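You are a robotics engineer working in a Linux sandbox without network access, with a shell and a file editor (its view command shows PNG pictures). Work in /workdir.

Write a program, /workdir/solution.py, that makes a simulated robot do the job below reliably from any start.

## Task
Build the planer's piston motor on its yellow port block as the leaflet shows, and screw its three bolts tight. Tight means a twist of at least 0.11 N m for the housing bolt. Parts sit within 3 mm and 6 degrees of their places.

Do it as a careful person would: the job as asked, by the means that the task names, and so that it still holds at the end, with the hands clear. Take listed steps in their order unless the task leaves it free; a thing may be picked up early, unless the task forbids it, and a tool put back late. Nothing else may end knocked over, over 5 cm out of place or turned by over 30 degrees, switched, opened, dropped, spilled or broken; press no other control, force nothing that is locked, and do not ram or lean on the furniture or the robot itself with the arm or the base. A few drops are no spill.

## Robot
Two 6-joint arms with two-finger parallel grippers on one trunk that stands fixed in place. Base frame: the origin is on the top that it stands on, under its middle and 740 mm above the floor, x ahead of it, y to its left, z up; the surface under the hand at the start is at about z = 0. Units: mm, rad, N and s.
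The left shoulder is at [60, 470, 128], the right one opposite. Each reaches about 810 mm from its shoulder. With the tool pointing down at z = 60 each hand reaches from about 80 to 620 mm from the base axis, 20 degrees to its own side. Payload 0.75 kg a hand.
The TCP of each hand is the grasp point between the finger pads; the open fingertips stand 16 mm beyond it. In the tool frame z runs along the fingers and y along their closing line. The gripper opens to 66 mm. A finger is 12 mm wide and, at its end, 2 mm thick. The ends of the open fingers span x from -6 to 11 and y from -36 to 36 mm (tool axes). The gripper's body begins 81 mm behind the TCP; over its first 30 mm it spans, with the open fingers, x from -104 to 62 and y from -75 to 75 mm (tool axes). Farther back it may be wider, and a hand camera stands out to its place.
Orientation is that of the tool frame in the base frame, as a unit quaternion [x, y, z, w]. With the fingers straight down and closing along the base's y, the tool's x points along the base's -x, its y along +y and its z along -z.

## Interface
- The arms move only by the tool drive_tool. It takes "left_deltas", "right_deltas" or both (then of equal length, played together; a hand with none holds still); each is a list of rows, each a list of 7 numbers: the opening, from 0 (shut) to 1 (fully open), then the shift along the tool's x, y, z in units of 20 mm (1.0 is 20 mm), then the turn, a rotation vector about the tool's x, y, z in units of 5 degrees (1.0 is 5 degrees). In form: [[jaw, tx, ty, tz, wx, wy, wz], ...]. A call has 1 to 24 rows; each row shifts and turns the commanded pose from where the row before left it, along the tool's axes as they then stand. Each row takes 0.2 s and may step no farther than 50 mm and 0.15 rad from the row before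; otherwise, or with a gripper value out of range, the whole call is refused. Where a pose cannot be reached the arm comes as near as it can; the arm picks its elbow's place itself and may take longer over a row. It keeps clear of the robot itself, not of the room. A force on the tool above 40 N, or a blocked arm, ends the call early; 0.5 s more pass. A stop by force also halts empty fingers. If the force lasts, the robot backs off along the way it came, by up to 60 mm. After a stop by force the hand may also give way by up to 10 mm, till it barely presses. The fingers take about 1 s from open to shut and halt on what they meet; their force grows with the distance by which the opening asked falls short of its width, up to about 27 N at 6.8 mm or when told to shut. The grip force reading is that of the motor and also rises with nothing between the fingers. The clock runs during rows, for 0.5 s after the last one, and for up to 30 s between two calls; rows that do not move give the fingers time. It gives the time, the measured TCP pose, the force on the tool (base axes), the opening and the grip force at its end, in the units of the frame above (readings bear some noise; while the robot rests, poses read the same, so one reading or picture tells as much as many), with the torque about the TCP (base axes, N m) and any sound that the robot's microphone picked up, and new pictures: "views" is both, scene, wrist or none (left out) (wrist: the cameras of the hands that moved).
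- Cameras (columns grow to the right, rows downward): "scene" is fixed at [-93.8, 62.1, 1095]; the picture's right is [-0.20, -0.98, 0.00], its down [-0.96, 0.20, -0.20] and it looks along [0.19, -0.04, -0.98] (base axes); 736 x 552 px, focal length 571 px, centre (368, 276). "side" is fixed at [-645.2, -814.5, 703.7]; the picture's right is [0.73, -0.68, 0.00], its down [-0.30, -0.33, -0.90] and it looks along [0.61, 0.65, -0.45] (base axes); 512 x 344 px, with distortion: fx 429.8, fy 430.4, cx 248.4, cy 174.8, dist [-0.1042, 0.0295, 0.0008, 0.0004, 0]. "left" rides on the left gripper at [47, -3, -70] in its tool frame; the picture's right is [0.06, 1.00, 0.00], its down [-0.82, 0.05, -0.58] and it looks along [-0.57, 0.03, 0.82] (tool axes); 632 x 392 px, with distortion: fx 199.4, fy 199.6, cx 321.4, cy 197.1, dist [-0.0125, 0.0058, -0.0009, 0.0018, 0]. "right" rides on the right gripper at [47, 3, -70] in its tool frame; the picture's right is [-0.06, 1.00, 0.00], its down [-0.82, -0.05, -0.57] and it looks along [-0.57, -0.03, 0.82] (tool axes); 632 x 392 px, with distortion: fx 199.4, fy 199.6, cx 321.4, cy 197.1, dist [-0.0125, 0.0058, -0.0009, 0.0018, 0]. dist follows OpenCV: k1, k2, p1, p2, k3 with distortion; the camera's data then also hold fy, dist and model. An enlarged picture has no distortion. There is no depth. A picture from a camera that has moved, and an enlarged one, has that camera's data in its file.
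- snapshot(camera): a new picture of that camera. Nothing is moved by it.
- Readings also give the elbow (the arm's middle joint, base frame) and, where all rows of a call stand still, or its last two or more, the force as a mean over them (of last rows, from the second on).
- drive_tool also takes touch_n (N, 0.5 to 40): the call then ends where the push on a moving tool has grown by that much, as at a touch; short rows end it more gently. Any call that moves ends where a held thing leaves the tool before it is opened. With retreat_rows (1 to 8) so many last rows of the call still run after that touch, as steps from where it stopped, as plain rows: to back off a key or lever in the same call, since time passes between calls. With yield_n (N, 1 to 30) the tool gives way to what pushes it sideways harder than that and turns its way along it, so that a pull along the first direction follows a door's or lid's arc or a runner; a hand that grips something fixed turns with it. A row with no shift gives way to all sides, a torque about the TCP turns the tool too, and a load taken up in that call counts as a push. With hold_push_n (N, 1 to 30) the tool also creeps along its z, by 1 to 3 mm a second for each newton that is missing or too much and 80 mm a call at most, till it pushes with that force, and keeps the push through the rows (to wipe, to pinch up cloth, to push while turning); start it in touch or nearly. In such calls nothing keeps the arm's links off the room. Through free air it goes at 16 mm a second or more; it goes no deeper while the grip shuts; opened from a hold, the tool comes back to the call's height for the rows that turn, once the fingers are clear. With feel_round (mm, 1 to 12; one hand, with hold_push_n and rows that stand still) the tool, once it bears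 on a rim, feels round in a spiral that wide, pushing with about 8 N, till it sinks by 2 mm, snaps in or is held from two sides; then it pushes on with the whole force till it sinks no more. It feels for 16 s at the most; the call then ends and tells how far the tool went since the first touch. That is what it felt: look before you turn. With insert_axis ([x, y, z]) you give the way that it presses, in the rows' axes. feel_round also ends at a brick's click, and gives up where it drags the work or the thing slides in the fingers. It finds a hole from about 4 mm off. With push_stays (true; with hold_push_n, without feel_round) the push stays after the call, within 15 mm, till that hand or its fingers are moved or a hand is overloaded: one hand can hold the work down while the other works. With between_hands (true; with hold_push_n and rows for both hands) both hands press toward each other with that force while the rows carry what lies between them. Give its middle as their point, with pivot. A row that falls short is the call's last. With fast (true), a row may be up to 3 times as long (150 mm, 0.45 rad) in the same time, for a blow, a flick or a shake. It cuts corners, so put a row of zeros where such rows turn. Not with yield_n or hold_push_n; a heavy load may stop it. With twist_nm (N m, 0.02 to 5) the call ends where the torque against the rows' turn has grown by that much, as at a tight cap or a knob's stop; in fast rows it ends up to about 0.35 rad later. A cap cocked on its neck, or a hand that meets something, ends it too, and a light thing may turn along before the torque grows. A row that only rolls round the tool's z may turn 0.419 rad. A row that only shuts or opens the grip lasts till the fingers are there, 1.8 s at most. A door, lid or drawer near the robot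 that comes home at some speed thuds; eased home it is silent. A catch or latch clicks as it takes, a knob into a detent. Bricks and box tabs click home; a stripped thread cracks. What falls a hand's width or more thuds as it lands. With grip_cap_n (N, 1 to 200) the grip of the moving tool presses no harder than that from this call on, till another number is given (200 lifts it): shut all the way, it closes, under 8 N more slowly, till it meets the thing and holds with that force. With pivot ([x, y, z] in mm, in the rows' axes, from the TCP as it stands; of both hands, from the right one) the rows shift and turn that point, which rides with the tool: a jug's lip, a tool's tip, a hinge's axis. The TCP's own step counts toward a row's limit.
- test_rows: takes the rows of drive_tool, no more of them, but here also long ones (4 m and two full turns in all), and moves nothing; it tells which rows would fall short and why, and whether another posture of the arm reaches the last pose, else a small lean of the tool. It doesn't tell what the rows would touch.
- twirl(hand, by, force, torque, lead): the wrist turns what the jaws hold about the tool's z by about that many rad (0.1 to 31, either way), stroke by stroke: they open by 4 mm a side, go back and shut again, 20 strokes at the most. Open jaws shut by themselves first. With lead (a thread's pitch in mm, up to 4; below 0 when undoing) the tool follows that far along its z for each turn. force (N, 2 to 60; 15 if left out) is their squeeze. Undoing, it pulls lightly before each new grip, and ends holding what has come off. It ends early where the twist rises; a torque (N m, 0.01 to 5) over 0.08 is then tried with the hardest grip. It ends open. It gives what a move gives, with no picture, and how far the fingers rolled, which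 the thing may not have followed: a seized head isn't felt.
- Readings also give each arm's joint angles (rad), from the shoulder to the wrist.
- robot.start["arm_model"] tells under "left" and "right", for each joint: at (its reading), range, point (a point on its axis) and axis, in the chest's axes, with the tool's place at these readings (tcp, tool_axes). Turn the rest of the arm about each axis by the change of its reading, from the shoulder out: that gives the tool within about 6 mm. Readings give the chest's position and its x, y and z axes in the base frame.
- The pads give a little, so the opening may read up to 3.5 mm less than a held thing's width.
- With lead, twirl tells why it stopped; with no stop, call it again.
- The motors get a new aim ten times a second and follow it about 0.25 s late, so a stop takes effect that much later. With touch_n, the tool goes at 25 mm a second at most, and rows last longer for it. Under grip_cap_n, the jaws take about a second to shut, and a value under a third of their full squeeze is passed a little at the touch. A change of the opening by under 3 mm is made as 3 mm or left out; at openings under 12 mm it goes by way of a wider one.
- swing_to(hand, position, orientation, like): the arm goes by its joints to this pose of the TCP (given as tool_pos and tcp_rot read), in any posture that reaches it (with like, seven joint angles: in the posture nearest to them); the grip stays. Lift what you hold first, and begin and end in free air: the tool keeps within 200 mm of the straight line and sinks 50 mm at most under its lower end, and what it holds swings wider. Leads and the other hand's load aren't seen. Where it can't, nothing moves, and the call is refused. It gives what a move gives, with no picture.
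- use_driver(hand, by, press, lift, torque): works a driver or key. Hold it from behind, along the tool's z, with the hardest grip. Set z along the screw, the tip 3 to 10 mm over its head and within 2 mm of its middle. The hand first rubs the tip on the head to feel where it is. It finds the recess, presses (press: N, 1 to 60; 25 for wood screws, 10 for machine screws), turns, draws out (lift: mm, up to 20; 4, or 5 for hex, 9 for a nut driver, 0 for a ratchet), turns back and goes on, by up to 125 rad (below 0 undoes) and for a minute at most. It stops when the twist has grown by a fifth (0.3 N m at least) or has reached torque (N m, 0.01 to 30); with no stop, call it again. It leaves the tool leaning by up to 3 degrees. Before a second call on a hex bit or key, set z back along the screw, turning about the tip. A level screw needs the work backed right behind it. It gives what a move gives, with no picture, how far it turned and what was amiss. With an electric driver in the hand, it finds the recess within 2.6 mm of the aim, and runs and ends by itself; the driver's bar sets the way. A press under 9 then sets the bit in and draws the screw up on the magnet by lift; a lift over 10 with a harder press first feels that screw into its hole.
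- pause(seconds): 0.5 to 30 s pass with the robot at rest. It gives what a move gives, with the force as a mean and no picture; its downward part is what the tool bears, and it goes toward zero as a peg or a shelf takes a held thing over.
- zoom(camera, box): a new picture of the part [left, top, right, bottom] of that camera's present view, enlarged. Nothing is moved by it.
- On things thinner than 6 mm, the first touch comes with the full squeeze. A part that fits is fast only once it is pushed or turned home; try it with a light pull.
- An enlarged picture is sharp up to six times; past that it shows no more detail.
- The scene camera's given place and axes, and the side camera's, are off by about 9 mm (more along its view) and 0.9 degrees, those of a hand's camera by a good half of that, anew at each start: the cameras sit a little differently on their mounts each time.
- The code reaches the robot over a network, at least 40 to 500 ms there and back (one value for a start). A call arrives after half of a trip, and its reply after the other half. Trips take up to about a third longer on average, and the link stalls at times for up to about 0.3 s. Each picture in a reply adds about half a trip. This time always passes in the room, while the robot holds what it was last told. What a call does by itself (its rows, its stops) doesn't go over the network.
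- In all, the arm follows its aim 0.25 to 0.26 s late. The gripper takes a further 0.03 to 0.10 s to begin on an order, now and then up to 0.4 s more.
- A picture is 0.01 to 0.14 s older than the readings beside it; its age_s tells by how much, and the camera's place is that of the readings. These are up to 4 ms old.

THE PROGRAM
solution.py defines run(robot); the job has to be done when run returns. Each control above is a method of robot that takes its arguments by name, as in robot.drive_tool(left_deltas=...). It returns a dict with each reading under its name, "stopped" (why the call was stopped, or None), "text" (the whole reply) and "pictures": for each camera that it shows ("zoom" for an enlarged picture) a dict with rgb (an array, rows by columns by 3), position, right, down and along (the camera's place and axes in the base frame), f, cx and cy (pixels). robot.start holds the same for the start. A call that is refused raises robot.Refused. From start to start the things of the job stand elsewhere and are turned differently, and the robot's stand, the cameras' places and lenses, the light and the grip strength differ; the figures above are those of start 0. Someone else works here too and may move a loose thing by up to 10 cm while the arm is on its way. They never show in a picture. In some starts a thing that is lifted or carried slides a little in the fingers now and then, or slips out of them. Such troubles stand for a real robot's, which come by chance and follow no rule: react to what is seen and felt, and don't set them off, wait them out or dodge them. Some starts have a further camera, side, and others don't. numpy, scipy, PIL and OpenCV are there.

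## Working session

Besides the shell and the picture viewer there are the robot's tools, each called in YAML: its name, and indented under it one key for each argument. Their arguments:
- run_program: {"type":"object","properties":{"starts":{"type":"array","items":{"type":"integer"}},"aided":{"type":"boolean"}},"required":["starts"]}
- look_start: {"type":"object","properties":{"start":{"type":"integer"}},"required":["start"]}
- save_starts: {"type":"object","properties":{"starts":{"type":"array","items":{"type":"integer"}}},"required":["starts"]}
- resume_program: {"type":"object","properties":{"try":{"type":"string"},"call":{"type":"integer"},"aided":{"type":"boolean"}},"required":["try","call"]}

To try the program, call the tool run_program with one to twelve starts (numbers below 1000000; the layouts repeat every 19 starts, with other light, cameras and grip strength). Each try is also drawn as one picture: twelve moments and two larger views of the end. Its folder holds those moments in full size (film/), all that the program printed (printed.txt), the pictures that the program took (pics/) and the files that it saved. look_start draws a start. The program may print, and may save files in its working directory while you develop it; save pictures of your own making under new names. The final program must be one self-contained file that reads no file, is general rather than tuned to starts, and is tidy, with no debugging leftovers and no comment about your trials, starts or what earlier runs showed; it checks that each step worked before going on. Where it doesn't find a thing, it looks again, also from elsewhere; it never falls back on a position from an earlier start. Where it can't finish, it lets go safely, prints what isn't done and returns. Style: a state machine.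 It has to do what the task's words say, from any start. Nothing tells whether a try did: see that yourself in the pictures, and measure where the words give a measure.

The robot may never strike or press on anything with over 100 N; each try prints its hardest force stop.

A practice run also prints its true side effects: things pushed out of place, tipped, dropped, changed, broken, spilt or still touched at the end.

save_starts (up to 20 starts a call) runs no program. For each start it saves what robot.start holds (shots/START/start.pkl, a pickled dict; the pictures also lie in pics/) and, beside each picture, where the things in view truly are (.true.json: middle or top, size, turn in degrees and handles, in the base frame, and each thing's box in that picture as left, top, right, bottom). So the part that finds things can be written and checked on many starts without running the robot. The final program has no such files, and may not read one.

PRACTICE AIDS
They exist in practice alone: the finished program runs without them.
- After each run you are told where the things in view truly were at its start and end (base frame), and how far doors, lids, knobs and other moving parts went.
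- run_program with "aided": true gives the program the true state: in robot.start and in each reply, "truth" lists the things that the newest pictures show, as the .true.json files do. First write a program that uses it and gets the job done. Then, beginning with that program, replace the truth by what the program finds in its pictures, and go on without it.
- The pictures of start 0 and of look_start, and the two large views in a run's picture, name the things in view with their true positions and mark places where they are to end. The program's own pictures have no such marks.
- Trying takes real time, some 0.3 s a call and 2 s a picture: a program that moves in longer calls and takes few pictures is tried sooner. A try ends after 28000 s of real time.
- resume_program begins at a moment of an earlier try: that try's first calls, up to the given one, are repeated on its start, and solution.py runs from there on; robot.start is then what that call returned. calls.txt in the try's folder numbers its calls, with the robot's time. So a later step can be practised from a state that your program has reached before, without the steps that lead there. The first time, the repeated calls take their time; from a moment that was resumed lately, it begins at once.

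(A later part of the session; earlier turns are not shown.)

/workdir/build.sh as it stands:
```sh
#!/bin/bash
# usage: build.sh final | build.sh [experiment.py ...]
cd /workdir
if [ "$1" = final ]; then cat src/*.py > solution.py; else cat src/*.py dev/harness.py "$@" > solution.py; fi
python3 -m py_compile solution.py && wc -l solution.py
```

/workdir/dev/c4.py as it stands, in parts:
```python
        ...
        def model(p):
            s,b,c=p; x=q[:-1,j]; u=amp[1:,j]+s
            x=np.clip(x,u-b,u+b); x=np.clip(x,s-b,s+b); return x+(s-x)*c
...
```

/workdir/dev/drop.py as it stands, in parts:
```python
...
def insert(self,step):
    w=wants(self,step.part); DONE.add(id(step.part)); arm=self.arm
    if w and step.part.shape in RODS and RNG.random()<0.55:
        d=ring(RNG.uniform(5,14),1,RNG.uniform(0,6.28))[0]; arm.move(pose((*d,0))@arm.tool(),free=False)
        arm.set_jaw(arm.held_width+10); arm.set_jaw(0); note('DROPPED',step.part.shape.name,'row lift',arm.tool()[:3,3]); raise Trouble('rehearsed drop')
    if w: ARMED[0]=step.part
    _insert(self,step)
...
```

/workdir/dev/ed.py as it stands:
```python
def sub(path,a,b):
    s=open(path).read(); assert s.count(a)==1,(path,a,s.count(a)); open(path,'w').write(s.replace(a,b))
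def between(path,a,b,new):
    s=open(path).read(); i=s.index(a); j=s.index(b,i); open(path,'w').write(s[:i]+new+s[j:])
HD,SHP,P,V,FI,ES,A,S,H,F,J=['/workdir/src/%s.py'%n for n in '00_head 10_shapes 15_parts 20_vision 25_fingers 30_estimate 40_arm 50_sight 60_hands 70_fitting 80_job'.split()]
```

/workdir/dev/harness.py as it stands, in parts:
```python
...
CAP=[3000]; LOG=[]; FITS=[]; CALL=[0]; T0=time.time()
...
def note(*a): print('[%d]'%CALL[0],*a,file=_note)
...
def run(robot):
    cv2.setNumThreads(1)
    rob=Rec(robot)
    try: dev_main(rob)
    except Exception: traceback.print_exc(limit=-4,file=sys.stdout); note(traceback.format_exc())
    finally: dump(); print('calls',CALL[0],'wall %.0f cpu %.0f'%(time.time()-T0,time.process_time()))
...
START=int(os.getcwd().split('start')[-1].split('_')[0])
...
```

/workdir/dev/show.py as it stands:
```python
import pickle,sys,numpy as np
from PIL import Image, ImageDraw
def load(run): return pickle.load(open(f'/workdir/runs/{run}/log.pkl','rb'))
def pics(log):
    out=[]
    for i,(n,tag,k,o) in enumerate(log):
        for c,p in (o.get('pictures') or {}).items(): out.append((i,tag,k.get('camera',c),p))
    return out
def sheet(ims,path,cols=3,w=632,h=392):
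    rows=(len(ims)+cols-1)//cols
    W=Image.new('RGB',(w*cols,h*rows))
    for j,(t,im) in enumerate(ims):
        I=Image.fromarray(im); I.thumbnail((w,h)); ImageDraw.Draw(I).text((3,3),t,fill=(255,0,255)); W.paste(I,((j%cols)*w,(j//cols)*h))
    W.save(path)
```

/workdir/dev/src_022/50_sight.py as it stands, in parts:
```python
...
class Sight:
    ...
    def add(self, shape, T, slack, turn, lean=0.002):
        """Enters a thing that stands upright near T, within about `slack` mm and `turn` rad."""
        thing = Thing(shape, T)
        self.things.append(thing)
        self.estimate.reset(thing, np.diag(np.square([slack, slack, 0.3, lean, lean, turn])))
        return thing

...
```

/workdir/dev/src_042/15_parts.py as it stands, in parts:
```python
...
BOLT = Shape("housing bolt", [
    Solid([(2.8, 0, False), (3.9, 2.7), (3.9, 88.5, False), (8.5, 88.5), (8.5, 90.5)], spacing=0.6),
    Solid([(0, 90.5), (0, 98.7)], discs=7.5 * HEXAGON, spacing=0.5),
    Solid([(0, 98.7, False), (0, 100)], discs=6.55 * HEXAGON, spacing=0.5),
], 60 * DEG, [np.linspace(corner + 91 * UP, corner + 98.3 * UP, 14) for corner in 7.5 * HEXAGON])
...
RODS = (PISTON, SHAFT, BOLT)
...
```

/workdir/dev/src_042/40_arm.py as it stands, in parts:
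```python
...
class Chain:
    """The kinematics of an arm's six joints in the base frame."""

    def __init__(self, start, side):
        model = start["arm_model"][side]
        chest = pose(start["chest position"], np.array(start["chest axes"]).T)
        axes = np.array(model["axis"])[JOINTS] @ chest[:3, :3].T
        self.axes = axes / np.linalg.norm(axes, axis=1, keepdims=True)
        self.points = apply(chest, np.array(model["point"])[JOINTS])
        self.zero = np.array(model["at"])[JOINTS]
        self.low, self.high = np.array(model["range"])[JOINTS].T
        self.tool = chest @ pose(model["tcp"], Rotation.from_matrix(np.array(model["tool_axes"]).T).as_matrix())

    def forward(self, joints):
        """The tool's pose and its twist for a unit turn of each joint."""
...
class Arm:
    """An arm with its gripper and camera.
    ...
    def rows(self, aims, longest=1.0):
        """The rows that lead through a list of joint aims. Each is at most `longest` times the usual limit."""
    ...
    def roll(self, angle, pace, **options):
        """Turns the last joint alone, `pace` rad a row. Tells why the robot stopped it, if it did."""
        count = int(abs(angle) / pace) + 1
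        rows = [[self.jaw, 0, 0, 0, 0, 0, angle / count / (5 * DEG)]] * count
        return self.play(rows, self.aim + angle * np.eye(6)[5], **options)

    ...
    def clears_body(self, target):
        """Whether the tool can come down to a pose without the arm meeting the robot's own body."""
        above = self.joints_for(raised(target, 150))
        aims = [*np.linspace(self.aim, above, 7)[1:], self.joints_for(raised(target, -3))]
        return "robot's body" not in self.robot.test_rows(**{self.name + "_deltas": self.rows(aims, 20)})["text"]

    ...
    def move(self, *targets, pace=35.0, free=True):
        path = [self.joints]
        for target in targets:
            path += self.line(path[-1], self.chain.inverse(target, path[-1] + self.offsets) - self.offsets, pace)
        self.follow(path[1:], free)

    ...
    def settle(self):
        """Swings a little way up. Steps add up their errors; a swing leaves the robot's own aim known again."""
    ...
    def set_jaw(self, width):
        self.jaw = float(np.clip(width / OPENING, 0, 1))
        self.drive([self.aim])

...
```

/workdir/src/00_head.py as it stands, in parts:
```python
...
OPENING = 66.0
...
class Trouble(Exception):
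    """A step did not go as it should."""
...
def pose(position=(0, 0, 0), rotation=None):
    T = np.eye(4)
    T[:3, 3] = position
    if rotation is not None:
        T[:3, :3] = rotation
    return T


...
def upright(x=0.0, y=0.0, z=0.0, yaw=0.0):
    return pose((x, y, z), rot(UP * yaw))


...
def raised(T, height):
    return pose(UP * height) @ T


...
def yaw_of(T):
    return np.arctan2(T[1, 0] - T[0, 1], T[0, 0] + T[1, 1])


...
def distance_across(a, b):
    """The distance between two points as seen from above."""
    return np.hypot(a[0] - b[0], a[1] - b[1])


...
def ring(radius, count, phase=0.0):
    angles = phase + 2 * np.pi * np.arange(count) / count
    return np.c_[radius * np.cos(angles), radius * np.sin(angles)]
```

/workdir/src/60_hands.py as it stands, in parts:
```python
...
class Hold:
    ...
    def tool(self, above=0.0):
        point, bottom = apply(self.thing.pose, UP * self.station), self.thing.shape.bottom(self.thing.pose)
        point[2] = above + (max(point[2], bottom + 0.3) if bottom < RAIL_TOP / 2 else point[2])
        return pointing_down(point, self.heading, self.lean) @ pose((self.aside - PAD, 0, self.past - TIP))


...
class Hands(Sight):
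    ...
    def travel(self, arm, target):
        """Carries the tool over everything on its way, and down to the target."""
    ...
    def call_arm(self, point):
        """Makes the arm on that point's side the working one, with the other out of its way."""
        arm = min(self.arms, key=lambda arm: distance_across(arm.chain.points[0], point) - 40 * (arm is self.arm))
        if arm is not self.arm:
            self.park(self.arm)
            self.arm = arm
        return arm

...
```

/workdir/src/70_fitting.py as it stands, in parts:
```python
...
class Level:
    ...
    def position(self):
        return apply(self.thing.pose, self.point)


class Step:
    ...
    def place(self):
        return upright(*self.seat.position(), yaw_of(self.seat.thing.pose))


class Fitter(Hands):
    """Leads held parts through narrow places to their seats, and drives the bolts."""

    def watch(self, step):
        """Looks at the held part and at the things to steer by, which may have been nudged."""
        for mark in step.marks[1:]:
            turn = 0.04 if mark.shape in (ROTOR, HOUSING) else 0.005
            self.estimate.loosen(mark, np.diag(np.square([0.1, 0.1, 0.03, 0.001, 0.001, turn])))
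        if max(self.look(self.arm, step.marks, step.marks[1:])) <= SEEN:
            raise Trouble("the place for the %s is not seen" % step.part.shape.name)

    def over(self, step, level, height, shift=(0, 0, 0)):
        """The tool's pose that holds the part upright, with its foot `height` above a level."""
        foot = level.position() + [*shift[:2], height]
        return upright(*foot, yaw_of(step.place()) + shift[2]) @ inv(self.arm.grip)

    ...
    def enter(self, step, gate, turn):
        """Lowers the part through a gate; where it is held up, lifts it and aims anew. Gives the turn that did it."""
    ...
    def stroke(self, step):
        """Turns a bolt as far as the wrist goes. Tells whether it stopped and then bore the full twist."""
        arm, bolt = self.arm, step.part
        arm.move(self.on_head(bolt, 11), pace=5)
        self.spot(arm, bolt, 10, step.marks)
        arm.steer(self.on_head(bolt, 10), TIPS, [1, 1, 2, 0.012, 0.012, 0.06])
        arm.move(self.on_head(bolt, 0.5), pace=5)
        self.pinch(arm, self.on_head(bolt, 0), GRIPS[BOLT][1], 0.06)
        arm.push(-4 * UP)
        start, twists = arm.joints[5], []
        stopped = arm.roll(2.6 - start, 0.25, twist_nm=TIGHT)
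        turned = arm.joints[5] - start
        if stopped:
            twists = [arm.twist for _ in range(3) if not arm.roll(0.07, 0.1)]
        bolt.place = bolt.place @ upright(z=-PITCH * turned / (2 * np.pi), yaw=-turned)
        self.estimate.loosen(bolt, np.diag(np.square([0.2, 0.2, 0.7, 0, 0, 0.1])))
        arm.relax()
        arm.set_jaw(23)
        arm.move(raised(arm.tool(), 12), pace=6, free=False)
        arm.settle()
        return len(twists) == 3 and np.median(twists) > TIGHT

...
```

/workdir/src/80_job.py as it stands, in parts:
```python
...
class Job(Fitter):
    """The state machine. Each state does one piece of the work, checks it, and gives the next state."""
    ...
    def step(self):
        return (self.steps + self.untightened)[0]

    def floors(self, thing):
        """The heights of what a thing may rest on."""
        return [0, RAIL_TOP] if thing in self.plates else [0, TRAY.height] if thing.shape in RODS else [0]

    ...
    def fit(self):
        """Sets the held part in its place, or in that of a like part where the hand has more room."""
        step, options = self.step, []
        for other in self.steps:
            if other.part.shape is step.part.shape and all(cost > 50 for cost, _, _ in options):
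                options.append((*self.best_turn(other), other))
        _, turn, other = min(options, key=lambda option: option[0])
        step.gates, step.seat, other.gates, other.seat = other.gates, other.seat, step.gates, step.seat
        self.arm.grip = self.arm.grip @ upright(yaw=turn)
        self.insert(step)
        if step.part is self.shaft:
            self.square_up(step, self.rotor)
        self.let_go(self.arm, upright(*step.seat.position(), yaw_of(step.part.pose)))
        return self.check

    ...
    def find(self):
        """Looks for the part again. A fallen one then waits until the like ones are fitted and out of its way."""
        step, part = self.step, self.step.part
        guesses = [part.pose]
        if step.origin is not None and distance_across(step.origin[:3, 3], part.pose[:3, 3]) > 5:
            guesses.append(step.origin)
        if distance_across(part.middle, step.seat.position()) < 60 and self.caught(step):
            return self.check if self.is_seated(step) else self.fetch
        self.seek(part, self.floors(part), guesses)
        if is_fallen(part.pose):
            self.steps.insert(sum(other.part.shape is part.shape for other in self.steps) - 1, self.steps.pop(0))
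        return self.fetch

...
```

```bash
cd /workdir; grep -E "STATE|roll|TROUBLE" runs/043_start1/notes.txt | sed -n '/STATE tighten/,$p' | cut -c1-120 | head -75; echo; grep -E "STATE|roll|TROUBLE" runs/043_start38/notes.txt | sed -n '/STATE start_thread/,$p' | cut -c1-120 | head -45
```

```text
[389] STATE tighten housing bolt 0 t=732
[400]  roll 0.69 q 1.23 twist 0.06 w 11.9 
[413]  roll 0.67 q 1.27 twist 0.02 w 11.9 
[425]  roll 0.58 q 1.45 twist 0.06 w 11.9 
[441]  roll 0.19 q 2.23 twist 0.08 w 11.9 
[454]  roll 0.76 q 1.09 twist 0.06 w 11.9 
[466]  roll -0.13 q 2.85 twist -0.01 w 11.9 
[478]  roll 0.60 q 1.40 twist 0.05 w 11.9 
[490]  roll 0.29 q 2.02 twist 0.06 w 11.9 
[501]  roll 0.10 q 2.42 twist 0.07 w 11.9 
[512]  roll 0.36 q 1.89 twist 0.03 w 11.9 
[523]  roll 0.36 q 1.90 twist 0.04 w 11.9 
[535]  roll 0.33 q 1.94 twist 0.03 w 11.9 
[539] TROUBLE tighten housing bolt 0 Trouble('a bolt does not get tight')
[539] STATE recover housing bolt 0 t=1021
[540] STATE tighten housing bolt 0 t=1022
[552]  roll 0.26 q 2.09 twist 0.06 w 11.9 
[564]  roll -0.03 q 2.65 twist -0.02 w 11.9 
[575]  roll -0.11 q 2.81 twist -0.05 w 11.9 
[586]  roll 0.65 q 1.32 twist 0.03 w 11.9 
[599]  roll 0.44 q 1.73 twist 0.06 w 11.9 
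[611]  roll 0.70 q 1.20 twist 0.04 w 11.9 
[626]  roll 0.71 q 1.20 twist 0.03 w 11.9 
[638]  roll 0.72 q 1.16 twist 0.04 w 11.9 
[650]  roll 0.79 q 1.02 twist 0.02 w 11.9 
[663]  roll 0.06 q 2.48 twist 0.06 w 11.9 
[674]  roll 0.23 q 2.14 twist 0.03 w 11.9 
[685]  roll -0.13 q 2.84 twist -0.04 w 11.9 
[689] TROUBLE tighten housing bolt 0 Trouble('a bolt does not get tight')
[689] STATE recover housing bolt 0 t=1305
[690] STATE tighten housing bolt 0 t=1307
[701]  roll 0.60 q 1.42 twist 0.06 w 11.9 
[713]  roll 0.25 q 2.09 twist 0.01 w 11.9 
[725]  roll -0.04 q 2.69 twist -0.03 w 11.9 
[737]  roll -0.17 q 2.93 twist -0.05 w 11.9 
[749]  roll 0.61 q 1.40 twist 0.05 w 11.9 
[761]  roll 0.30 q 2.01 twist 0.01 w 11.9 
[773]  roll 0.13 q 2.35 twist 0.05 w 11.9 
[784]  roll 0.49 q 1.64 twist 0.03 w 11.9 
[796]  roll 0.41 q 2.13 twist 0.03 w 11.9 STOP
[797]  roll 0.07 q 2.09 twist 0.33 w 12.2 
[798]  roll 0.07 q 2.01 twist 0.29 w 12.2 
[799]  roll 0.07 q 1.94 twist 0.26 w 12.9 
[804] STATE tighten housing bolt 0 t=1500
[814]  roll 0.25 q 2.10 twist 0.03 w 11.9 
[827]  roll -0.04 q 2.68 twist -0.04 w 11.9 
[838]  roll -0.16 q 2.91 twist -0.05 w 11.9 
[854]  roll 0.60 q 1.41 twist 0.03 w 11.9 
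[867]  roll 0.28 q 2.05 twist 0.0 w 11.9 
[879]  roll 0.05 q 2.51 twist 0.04 w 11.9 
[892]  roll 0.17 q 2.26 twist -0.01 w 11.9 
[903]  roll 0.69 q 1.23 twist 0.0 w 11.9 
[916]  roll 0.66 q 1.29 twist 0.04 w 11.9 
[930]  roll 0.50 q 1.60 twist 0.04 w 11.9 
[942]  roll -0.10 q 2.80 twist -0.06 w 11.9 
[953]  roll 0.66 q 1.29 twist 0.01 w 11.9 
[957] TROUBLE tighten housing bolt 0 Trouble('a bolt does not get tight')
[957] STATE recover housing bolt 0 t=1772
[958] STATE tighten housing bolt 0 t=1774
[970]  roll 0.51 q 1.59 twist 0.02 w 11.9 
[982]  roll -0.08 q 2.75 twist -0.04 w 11.9 
[994]  roll 0.77 q 1.08 twist 0.07 w 11.9 
[1008]  roll 0.07 q 2.47 twist 0.0 w 11.9 
[1021]  roll 0.25 q 2.10 twist 0.05 w 11.9 
[1031]  roll -0.05 q 2.69 twist -0.06 w 11.9 
[1042]  roll 0.86 q 0.89 twist 0.02 w 11.9 
[1057]  roll 0.27 q 2.08 twist 0.04 w 11.9 
[1072]  roll 0.01 q 2.58 twist 0.04 w 11.9 
[1082]  roll 0.02 q 2.57 twist 0.02 w 11.9 
[1092]  roll 0.06 q 2.48 twist 0.03 w 11.9 
[1105]  roll 0.23 q 2.15 twist -0.01 w 11.9 
[1109] TROUBLE tighten housing bolt 0 Trouble('a bolt does not get tight')
[1109] STATE recover housing bolt 0 t=2032
[1110] STATE tighten housing bolt 0 t=2034
[1120]  roll -0.16 q 2.90 twist -0.04 w 11.9 

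[613] STATE start_thread housing bolt 3 t=1231
[623]  roll 4.88 q 2.59 twist 0.02 w 11.9 
[627] STATE fetch housing bolt 2 t=1263
[641] STATE fit housing bolt 2 t=1290
[657] STATE check housing bolt 2 t=1328
[658] STATE start_thread housing bolt 2 t=1328
[670]  roll 4.92 q 2.59 twist 0.04 w 11.9 
[674] STATE fetch housing bolt 1 t=1363
[689] STATE fit housing bolt 1 t=1393
[717] STATE check housing bolt 1 t=1455
[718] STATE start_thread housing bolt 1 t=1455
[727]  roll 4.60 q 2.59 twist 0.04 w 11.9 
[731] STATE tighten housing bolt 0 t=1484
[746]  roll 5.25 q 2.59 twist 0.0 w 11.9 
[759]  roll 5.25 q 2.59 twist 0.04 w 11.9 
[775]  roll 5.25 q 2.59 twist 0.04 w 11.9 
[791]  roll 5.25 q 2.59 twist 0.05 w 11.9 
[807]  roll 5.25 q 2.59 twist -0.03 w 11.9 
[822]  roll 5.24 q 2.59 twist 0.05 w 11.9 
[837]  roll 5.24 q -0.85 twist 0.04 w 12.2 STOP
[838]  roll 0.07 q -0.81 twist 0.25 w 12.2 
[839]  roll 0.07 q -0.74 twist 0.29 w 12.9 
[840]  roll 0.07 q -0.67 twist 0.26 w 12.9 
[845] STATE tighten housing bolt 0 t=1756
[856]  roll 5.25 q 2.59 twist 0.02 w 11.9 
[872]  roll 5.25 q 2.59 twist 0.02 w 11.9 
[887]  roll 5.25 q 2.59 twist 0.04 w 11.9 
[902]  roll 5.23 q 2.59 twist 0.03 w 11.9 
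[916]  roll 5.24 q 2.59 twist 0.02 w 11.9 
[933]  roll 5.25 q 2.59 twist 0.05 w 11.9 
[945]  roll 5.24 q -1.17 twist 0.0 w 12.2 STOP
[946]  roll 0.07 q -1.13 twist 0.23 w 12.2 
[947]  roll 0.07 q -1.06 twist 0.3 w 12.2 
[948]  roll 0.07 q -0.99 twist 0.25 w 12.9 
[953] STATE tighten housing bolt 0 t=2014
[967]  roll 5.24 q 2.59 twist 0.0 w 11.9 
[985]  roll 5.25 q 2.59 twist 0.06 w 11.9 
[999]  roll 5.25 q 2.59 twist 0.02 w 11.9 
[1014]  roll 5.24 q 2.59 twist 0.03 w 11.9 
[1029]  roll 5.25 q 2.59 twist 0.02 w 11.9 
[1042]  roll 5.25 q 2.58 twist 0.05 w 11.9 
[1055]  roll 5.23 q -0.86 twist 0.07 w 12.2 STOP
[1056]  roll 0.07 q -0.82 twist 0.29 w 12.2 
[1057]  roll 0.07 q -0.74 twist 0.19 w 12.6 
[1058]  roll 0.07 q -0.67 twist 0.19 w 13.3 
```

```bash
cd /workdir; n=$(grep -n "DROPPED housing" runs/043_start2/notes.txt | head -1 | cut -d: -f1); sed -n "$((n)),$((n+90))p" runs/043_start2/notes.txt | grep -v "fit piston tray\|fit bolt stand\|fit port" | cut -c1-170
```

```text
[173] DROPPED housing turned by 27
[173] STATE recover housing bolt 3 t=312
[174]   mv r n 2 dq [  0   1 -47  -1  46   6] mm [0.2 0.  2.1] tcp [251.3  16.8 184.3] contact
[174] STATE find housing bolt 3 t=314
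[176]   mv r n 10 dq [ 123 -109   -8 -137  267  773] mm [ 0.6  0.2 -0. ] tcp [198.1 -29.9 240. ] 
[178]    fit motor housing    f 514 sup 0.59 mer 0.56 d [0.1  0.58 0.08] [ 0.07  0.67 24.09] chi 3.0 cpu 4.77
[180]   mv r n 6 dq [ -94  122   -1   10 -112 -327] mm [-1.3  0.9  2.4] tcp [246.2 -12.7 193.1] 
[182]    fit housing bolt     f 655 sup 0.66 mer 0.64 d [1.12 5.2  1.11] [  2.18  -0.35 -26.22] chi 1.8 cpu 1.11
[184]   mv r n 14 dq [  62   10   15    2  -19 1263] mm [-0.1 -0.4 -3.2] tcp [217.4  -1.2 188.7] 
[186]    fit housing bolt     f 661 sup 0.61 mer 0.59 d [ 2.08 -0.65 -0.71] [-0.31 -1.17  0.  ] chi 2.2 cpu 0.07
[186] CONFIRM housing bolt True [0.64 0.59] [249.61  16.32  92.29] 0 -> [250.5   19.    93.08] 2
[186] STATE fetch housing bolt 3 t=334
[186] TROUBLE fetch housing bolt 3 Trouble('a pose is out of reach')
[186] STATE recover housing bolt 3 t=334
[187]   mv r n 1 dq [  0   2 -21   0  18   0] mm [0.1 0.2 1.9] tcp [216.1  -0.4 195.8] contact
[187] STATE find housing bolt 3 t=336
[189]   mv r n 11 dq [  18 -126   85   -3   45 -947] mm [-0.7 -0.4 -0.2] tcp [196.7 -30.9 239.8] 
[191]    fit motor housing    f 525 sup 0.62 mer 0.61 d [-0.03  0.47 -0.01] [-0.02  0.18  0.06] chi 1.8 cpu 4.91
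[193]   mv r n 6 dq [ -84  124   -4   -2 -113 -320] mm [0.4 0.5 1.6] tcp [247.8 -13.1 192.4] 
[195]    fit housing bolt     f 655 sup 0.65 mer 0.64 d [1.22 5.09 1.09] [  2.27  -0.41 -26.1 ] chi 1.8 cpu 1.08
[197]   mv r n 14 dq [  64    7   21    2  -24 1266] mm [ 0.1  0.1 -2.9] tcp [217.7  -0.7 189.1] 
[199]    fit housing bolt     f 667 sup 0.61 mer 0.60 d [ 2.08 -0.67 -0.53] [-0.32 -1.13 -0.16] chi 2.2 cpu 0.07
[199] CONFIRM housing bolt True [0.64 0.6 ] [249.61  16.28  92.34] 0 -> [250.55  18.81  93.22] 2
[199] STATE fetch housing bolt 3 t=357
[199] TROUBLE fetch housing bolt 3 Trouble('a pose is out of reach')
[199] STATE recover housing bolt 3 t=357
[200]   mv r n 1 dq [  0   2 -21   0  18   0] mm [ 0.1 -0.9  0.2] tcp [216.5  -0.9 194.5] contact
[200] STATE find housing bolt 3 t=359
[202]   mv r n 11 dq [  20 -132   95   -1   34 -947] mm [ 0.3 -0.3 -1.1] tcp [197.7 -30.9 238.9] 
[204]    fit motor housing    f 521 sup 0.63 mer 0.62 d [0.08 0.35 0.11] [-0.    0.02  0.03] chi 1.2 cpu 4.79
[206]   mv r n 6 dq [ -83  121   -6    0 -113 -316] mm [-0.  -0.5  1.6] tcp [247.3 -14.2 192.5] 
[208]    fit housing bolt     f 661 sup 0.65 mer 0.63 d [1.13 5.09 0.68] [ 1.86 -1.36 33.78] chi 1.9 cpu 1.06
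[210]   mv r n 14 dq [  66   11   17   -1  -26 1269] mm [-0.5 -0.5 -0.9] tcp [217.1  -1.4 190.7] 
[212]    fit housing bolt     f 673 sup 0.63 mer 0.61 d [ 0.44 -2.23 -0.32] [-1.16 -0.31  0.08] chi 2.2 cpu 0.06
[212] CONFIRM housing bolt True [0.63 0.61] [249.55  16.26  92.37] 0 -> [250.56  18.68  92.96] 2
[212] STATE fetch housing bolt 3 t=380
[212] TROUBLE fetch housing bolt 3 Trouble('a pose is out of reach')
[212] STATE recover housing bolt 3 t=380
[213]   mv r n 1 dq [  0   2 -21   0  18   0] mm [ 0.4 -1.   3. ] tcp [216.1  -1.6 198.6] contact
[213] STATE find housing bolt 3 t=382
[215]   mv r n 11 dq [  17 -126  104    1   25 -953] mm [ 0.1 -0.2  0.5] tcp [197.4 -30.9 240.5] 
[217]    fit motor housing    f 525 sup 0.62 mer 0.62 d [-0.03  0.29  0.15] [ 0.05  0.08 -0.03] chi 1.2 cpu 4.47
[219]   mv r n 6 dq [ -83  119   15    0 -127 -317] mm [0.3 0.1 1.5] tcp [247.7 -13.6 192.4] 
[221]    fit housing bolt     f 661 sup 0.67 mer 0.66 d [1.17 4.92 0.86] [  2.23  -0.35 -26.24] chi 1.8 cpu 1.06
[223]   mv r n 14 dq [  67    8   19   -1  -24 1266] mm [-0.6 -0.3 -1.3] tcp [216.9  -1.1 190.4] 
[225]    fit housing bolt     f 673 sup 0.62 mer 0.60 d [ 2.16 -0.84 -1.38] [-0.2  -1.13  0.05] chi 2.5 cpu 0.07
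[225] CONFIRM housing bolt True [0.66 0.6 ] [249.51  16.21  92.38] 0 -> [250.39  18.47  92.6 ] 2
[225] STATE fetch housing bolt 3 t=402
[225] TROUBLE fetch housing bolt 3 Trouble('a pose is out of reach')
[225] STATE recover housing bolt 3 t=402
[226]   mv r n 1 dq [  0   2 -21   0  18   0] mm [ 0.6 -0.9 -1. ] tcp [216.2  -1.5 194.8] contact
```

```bash
cd /workdir; grep -h "out of reach" runs/0[234]*/notes.txt /dev/null | cut -d']' -f2 | cut -c1-60 | sort | uniq -c; grep "SWUNG housing" runs/0[34]*/notes.txt | cut -c1-110 | tail -30; cd dev; python3 - <<'E'
from lib import *
st=pickle.load(open(sorted(glob.glob('/workdir/shots/*/start.pkl'))[0],'rb'))
for s in('left','right'):
    c=Chain(st,s); print(s,c.axes[5]@c.tool[:3,2])
E
```

```text
     10  TROUBLE fetch drive shaft 6 Trouble('a pose is out of reach
     10  TROUBLE fetch housing bolt 3 Trouble('a pose is out of reac
      1  TROUBLE fetch motor housing 4 Trouble('a pose is out of rea
      8  TROUBLE find motor housing 4 Trouble('a pose is out of reac
      1  TROUBLE finish motor housing 4 Trouble('a pose is out of re
      2  TROUBLE fit motor housing 4 Trouble('a pose is out of reach
      1  TROUBLE fit piston 13 Trouble('a pose is out of reach')
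     10  TROUBLE recover motor housing 4 Trouble('a pose is out of r
runs/032_start2/notes.txt:[122] SWUNG housing bolt tilt 34 slant 34 [ 329.26 -458.64   99.12] w 15.6 pivot [-0
runs/032_start2/notes.txt:[126] SWUNG housing bolt tilt 30 slant -4 [ 327.45 -462.47   94.65] w 15.6 pivot [-2
runs/032_start2/notes.txt:[184] SWUNG housing bolt tilt 36 slant 36 [ 299.78 -439.37   92.99] w 15.6 pivot [-0
runs/032_start2/notes.txt:[188] SWUNG housing bolt tilt 37 slant 2 [ 298.54 -443.81   94.54] w 15.6 pivot [-2.
runs/032_start2/notes.txt:[251] SWUNG housing bolt tilt 32 slant 32 [ 320.67 -446.72   94.44] w 15.6 pivot [-0
runs/032_start2/notes.txt:[255] SWUNG housing bolt tilt 33 slant 1 [ 316.9  -447.04   91.93] w 15.6 pivot [-3.
runs/040_start5/notes.txt:[898] SWUNG housing bolt tilt 21 slant 21 [ 117.51 -237.41   91.74] w 15.4 pivot [-0
runs/040_start5/notes.txt:[903] SWUNG housing bolt tilt 27 slant 17 [  92.35 -176.48  158.36] w 15.4 pivot [ 0
runs/040_start5/notes.txt:[909] SWUNG housing bolt tilt 32 slant 17 [  72.34 -168.22  168.46] w 15.4 pivot [ 0
runs/040_start5/notes.txt:[915] SWUNG housing bolt tilt 34 slant 17 [  64.42 -168.49  165.36] w 15.4 pivot [-0
runs/040_start5/notes.txt:[921] SWUNG housing bolt tilt 38 slant 21 [  66.62 -165.35  170.85] w 15.4 pivot [ 0
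runs/040_start5/notes.txt:[927] SWUNG housing bolt tilt 40 slant 20 [  49.7  -162.78  175.03] w 15.4 pivot [ 0
left -0.9999996792035921
right 0.9999996762285607
```

```bash
cd /workdir; grep -l "fit piston 13 Trouble('a pose" runs/*/notes.txt; cd dev; python3 - <<'E'
from ed import *
sub(A,'''        self.tool = chest @ pose(model["tcp"], Rotation.from_matrix(np.array(model["tool_axes"]).T).as_matrix())
''','''        self.tool = chest @ pose(model["tcp"], Rotation.from_matrix(np.array(model["tool_axes"]).T).as_matrix())
        self.rolling = np.eye(6)[5] * np.sign(self.axes[5] @ self.tool[:3, 2])
''')
sub(A,'''    """The kinematics of an arm's six joints in the base frame."""''','''    """The kinematics of an arm's six joints in the base frame. `rolling` is their turn for a roll of the tool."""''')
sub(A,"self.aim + angle * np.eye(6)[5], **options)","self.aim + angle * self.chain.rolling, **options)")
sub(A,'''        """Turns the last joint alone, `pace` rad a row.''','''        """Turns the tool about its z, `pace` rad a row.''')
sub(A,"raised(target, 150))","raised(target, max(170 - target[2, 3], 5)))")
sub(F,"start, twists = arm.joints[5], []","start, twists = arm.joints @ arm.chain.rolling, []")
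sub(F,"turned = arm.joints[5] - start","turned = arm.joints @ arm.chain.rolling - start")
sub(F,'''        return upright(*self.seat.position(), yaw_of(self.seat.thing.pose))
''','''        return upright(*self.seat.position(), yaw_of(self.seat.thing.pose))

    def swap_places(self, other):
        self.gates, self.seat, other.gates, other.seat = other.gates, other.seat, self.gates, self.seat
''')
sub(J,'''        for other in self.steps:
            if other.part.shape is step.part.shape and all(cost > 50 for cost, _, _ in options):
''','''        for other in self.like_steps():
            if all(cost > 50 for cost, _, _ in options):
''')
sub(J,"        step.gates, step.seat, other.gates, other.seat = other.gates, other.seat, step.gates, step.seat\n","        step.swap_places(other)\n")
sub(J,'''    def floors(self, thing):''','''    def like_steps(self):
        """The steps still to do, from the present one on, whose parts are alike."""
        return [step for step in self.steps if step.part.shape is self.step.part.shape]

    def floors(self, thing):''')
sub(J,'''        """Looks for the part again. A fallen one then waits until the like ones are fitted and out of its way."""''',
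'''        """Looks for the part again. A fallen one gets the handiest place, and waits for the like ones to go first."""''')
sub(J,'''            self.steps.insert(sum(other.part.shape is part.shape for other in self.steps) - 1, self.steps.pop(0))
''','''            alike, shoulder = self.like_steps(), self.arm.chain.points[0]
            step.swap_places(min(alike, key=lambda other: distance_across(other.seat.position(), shoulder)))
            self.steps.insert(len(alike) - 1, self.steps.pop(0))
''')
E
cd ..; ./build.sh; cat dev/p2.py dev/drop.py
```

```text
runs/028_start5/notes.txt
2180 solution.py
SALT=4; NOTIGHT=True; CAP[0]=3000
PLAN=[dict(piston=0.35,shaft=1,bolt=0.7,stop='none'),dict(piston=0.2,shaft=1,bolt=0.7,valve=1,plate=1,guide=1,retainer=1,stop='none')]
# ---- rehearsal: open the fingers in the carry, to practise the recovery
RNG=np.random.default_rng(START*7+SALT); DONE=set(); ARMED=[None]; SINCE=[None]
def wants(job,part):
    kind=PLAN[START%len(PLAN)]; n=part.shape.name.split()[-1]
    return id(part) not in DONE and RNG.random()<kind.get(n,0)
_insert=Fitter.insert
def insert(self,step):
    w=wants(self,step.part); DONE.add(id(step.part)); arm=self.arm
    if w and step.part.shape in RODS and RNG.random()<0.55:
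        d=ring(RNG.uniform(5,14),1,RNG.uniform(0,6.28))[0]; arm.move(pose((*d,0))@arm.tool(),free=False)
        arm.set_jaw(arm.held_width+10); arm.set_jaw(0); note('DROPPED',step.part.shape.name,'row lift',arm.tool()[:3,3]); raise Trouble('rehearsed drop')
    if w: ARMED[0]=step.part
    _insert(self,step)
Fitter.insert=insert
_play=Arm.play
def play(self,rows,aim,**o):
    if ARMED[0] is not None and self.load is ARMED[0] and len(rows)>6:
        ARMED[0]=None; k=int(RNG.integers(1,max(2,int(0.7*(len(rows)-4)))))
        w=min(1.0,(self.held_width+8)/OPENING)
        _play(self,rows[:k]+[[w,*r[1:]] for r in rows[k:k+2]],aim); self.jaw=0.0
        _play(self,[[0.0,0,0,0,0,0,0]],aim); self.aim=self.joints; self.settle()
        note('DROPPED',self.load.shape.name,'row',k,'of',len(rows),self.tool()[:3,3]); return 'rehearsed drop'
    return _play(self,rows,aim,**o)
Arm.play=play
_after=Job.after_trouble
def after_trouble(self,state,trouble):
    r=_after(self,state,trouble)
    return self.give_up if r==self.recover and self.step.troubles>4 else r
Job.after_trouble=after_trouble
_comb3=Hands.comb; NC=[0]
def comb(self,*a):
    NC[0]+=1
    if NC[0]>7: NC[0]=0; raise Lost('dev: search cut')
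    return _comb3(self,*a)
Hands.comb=comb
_seek=Hands.seek
def seek(self,*a): NC[0]=0; return _seek(self,*a)
Hands.seek=seek
_give_up=Job.give_up
def give_up(self):
    note('FAILED',self.step.part.shape.name,len(self.steps))
    _give_up(self)
    if self.steps and self.step.part.shape in(PISTON,BOLT):
        st=self.steps.pop(0); self.forget(st.part); self.arm.load=None
        if st in self.untightened: self.untightened.remove(st)
        if st.part.shape is PISTON and self.steps[0].part is self.shaft: self.forget(self.plates[1],*self.pistons); self.expect(self.rotor,self.plates[1].pose,0.5,0.5)
        if self.steps: return self.fetch
    return self.finish
give_up.__name__='give_up'; Job.give_up=give_up
_check=Job.check
def check(self):
    r=_check(self)
    return self.finish if self.steps and self.steps[0].part.shape.name.split()[-1]==PLAN[START%len(PLAN)].get('stop') else r
check.__name__='check'; Job.check=check
def dev_main(rob):
    job=Job(rob)
    if NOTIGHT: job.tighten=job.finish
    job.run(job.survey)
```

```bash
cd /workdir; cat > dev/mix1.py <<'E'
# ---- rehearsal: starts <8 housing only with bolts let go in the lift or carry; 8..18 last parts let go over their seats
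CAP[0]=4600
RNG=np.random.default_rng(START*7+9); DONE=set(); ARMED=[None]
_insert=Fitter.insert
def insert(self,step):
    first=id(step.part) not in DONE; DONE.add(id(step.part)); arm=self.arm; n=len(self.steps)
    if START<8 and first and step.part.shape is BOLT and RNG.random()<(0.75 if len(DONE)<4 else 0.5):
        if RNG.random()<0.5:
            d=ring(RNG.uniform(3,12),1,RNG.uniform(0,6.28))[0]; arm.move(pose((*d,0))@arm.tool(),free=False)
            arm.set_jaw(arm.held_width+10); arm.set_jaw(0); note('DROPPED',step.part.shape.name,'row lift',arm.tool()[:3,3]); raise Trouble('rehearsed drop')
        ARMED[0]=step.part
    if 8<=START<19 and first and 3<n<7:
        g=step.gates[0]; self.travel(arm,self.over(step,g,20)); self.watch(step)
        h=RNG.uniform(1,20); s=ring(RNG.uniform(0,2),1,RNG.uniform(0,6.28))[0]
        if step.part.shape in RODS:
            arm.move(self.over(step,g,4),pace=8); self.enter(step,g,np.array([0,0,0.25]))
        else: arm.move(self.over(step,g,h,(*s,0)),pace=8)
        arm.set_jaw(arm.held_width+10); note('DROPPED',step.part.shape.name,step.part.pose[:3,3]-g.position()); raise Trouble('rehearsed drop')
    _insert(self,step)
Fitter.insert=insert
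_play=Arm.play
def play(self,rows,aim,**o):
    if ARMED[0] is not None and self.load is ARMED[0] and len(rows)>6:
        ARMED[0]=None; k=int(RNG.integers(1,max(2,int(0.9*(len(rows)-4)))))
        w=min(1.0,(self.held_width+8)/OPENING)
        _play(self,rows[:k]+[[w,*r[1:]] for r in rows[k:k+2]],aim); self.jaw=0.0
        _play(self,[[0.0,0,0,0,0,0,0]],aim); self.aim=self.joints; self.settle()
        note('DROPPED',self.load.shape.name,'row',k,'of',len(rows),self.tool()[:3,3]); return 'rehearsed drop'
    return _play(self,rows,aim,**o)
Arm.play=play
_tighten=Job.tighten
def tighten(self):
    if START<19 and START%2: self.call_arm(self.arms[0].chain.points[0])
    return _tighten(self)
tighten.__name__='tighten'; Job.tighten=tighten
def dev_main(rob):
    job=Job(rob)
    if START<8: job.steps=job.steps[-4:]
    job.run(job.survey)
E
./build.sh dev/mix1.py
```

```text
2219 solution.py
```

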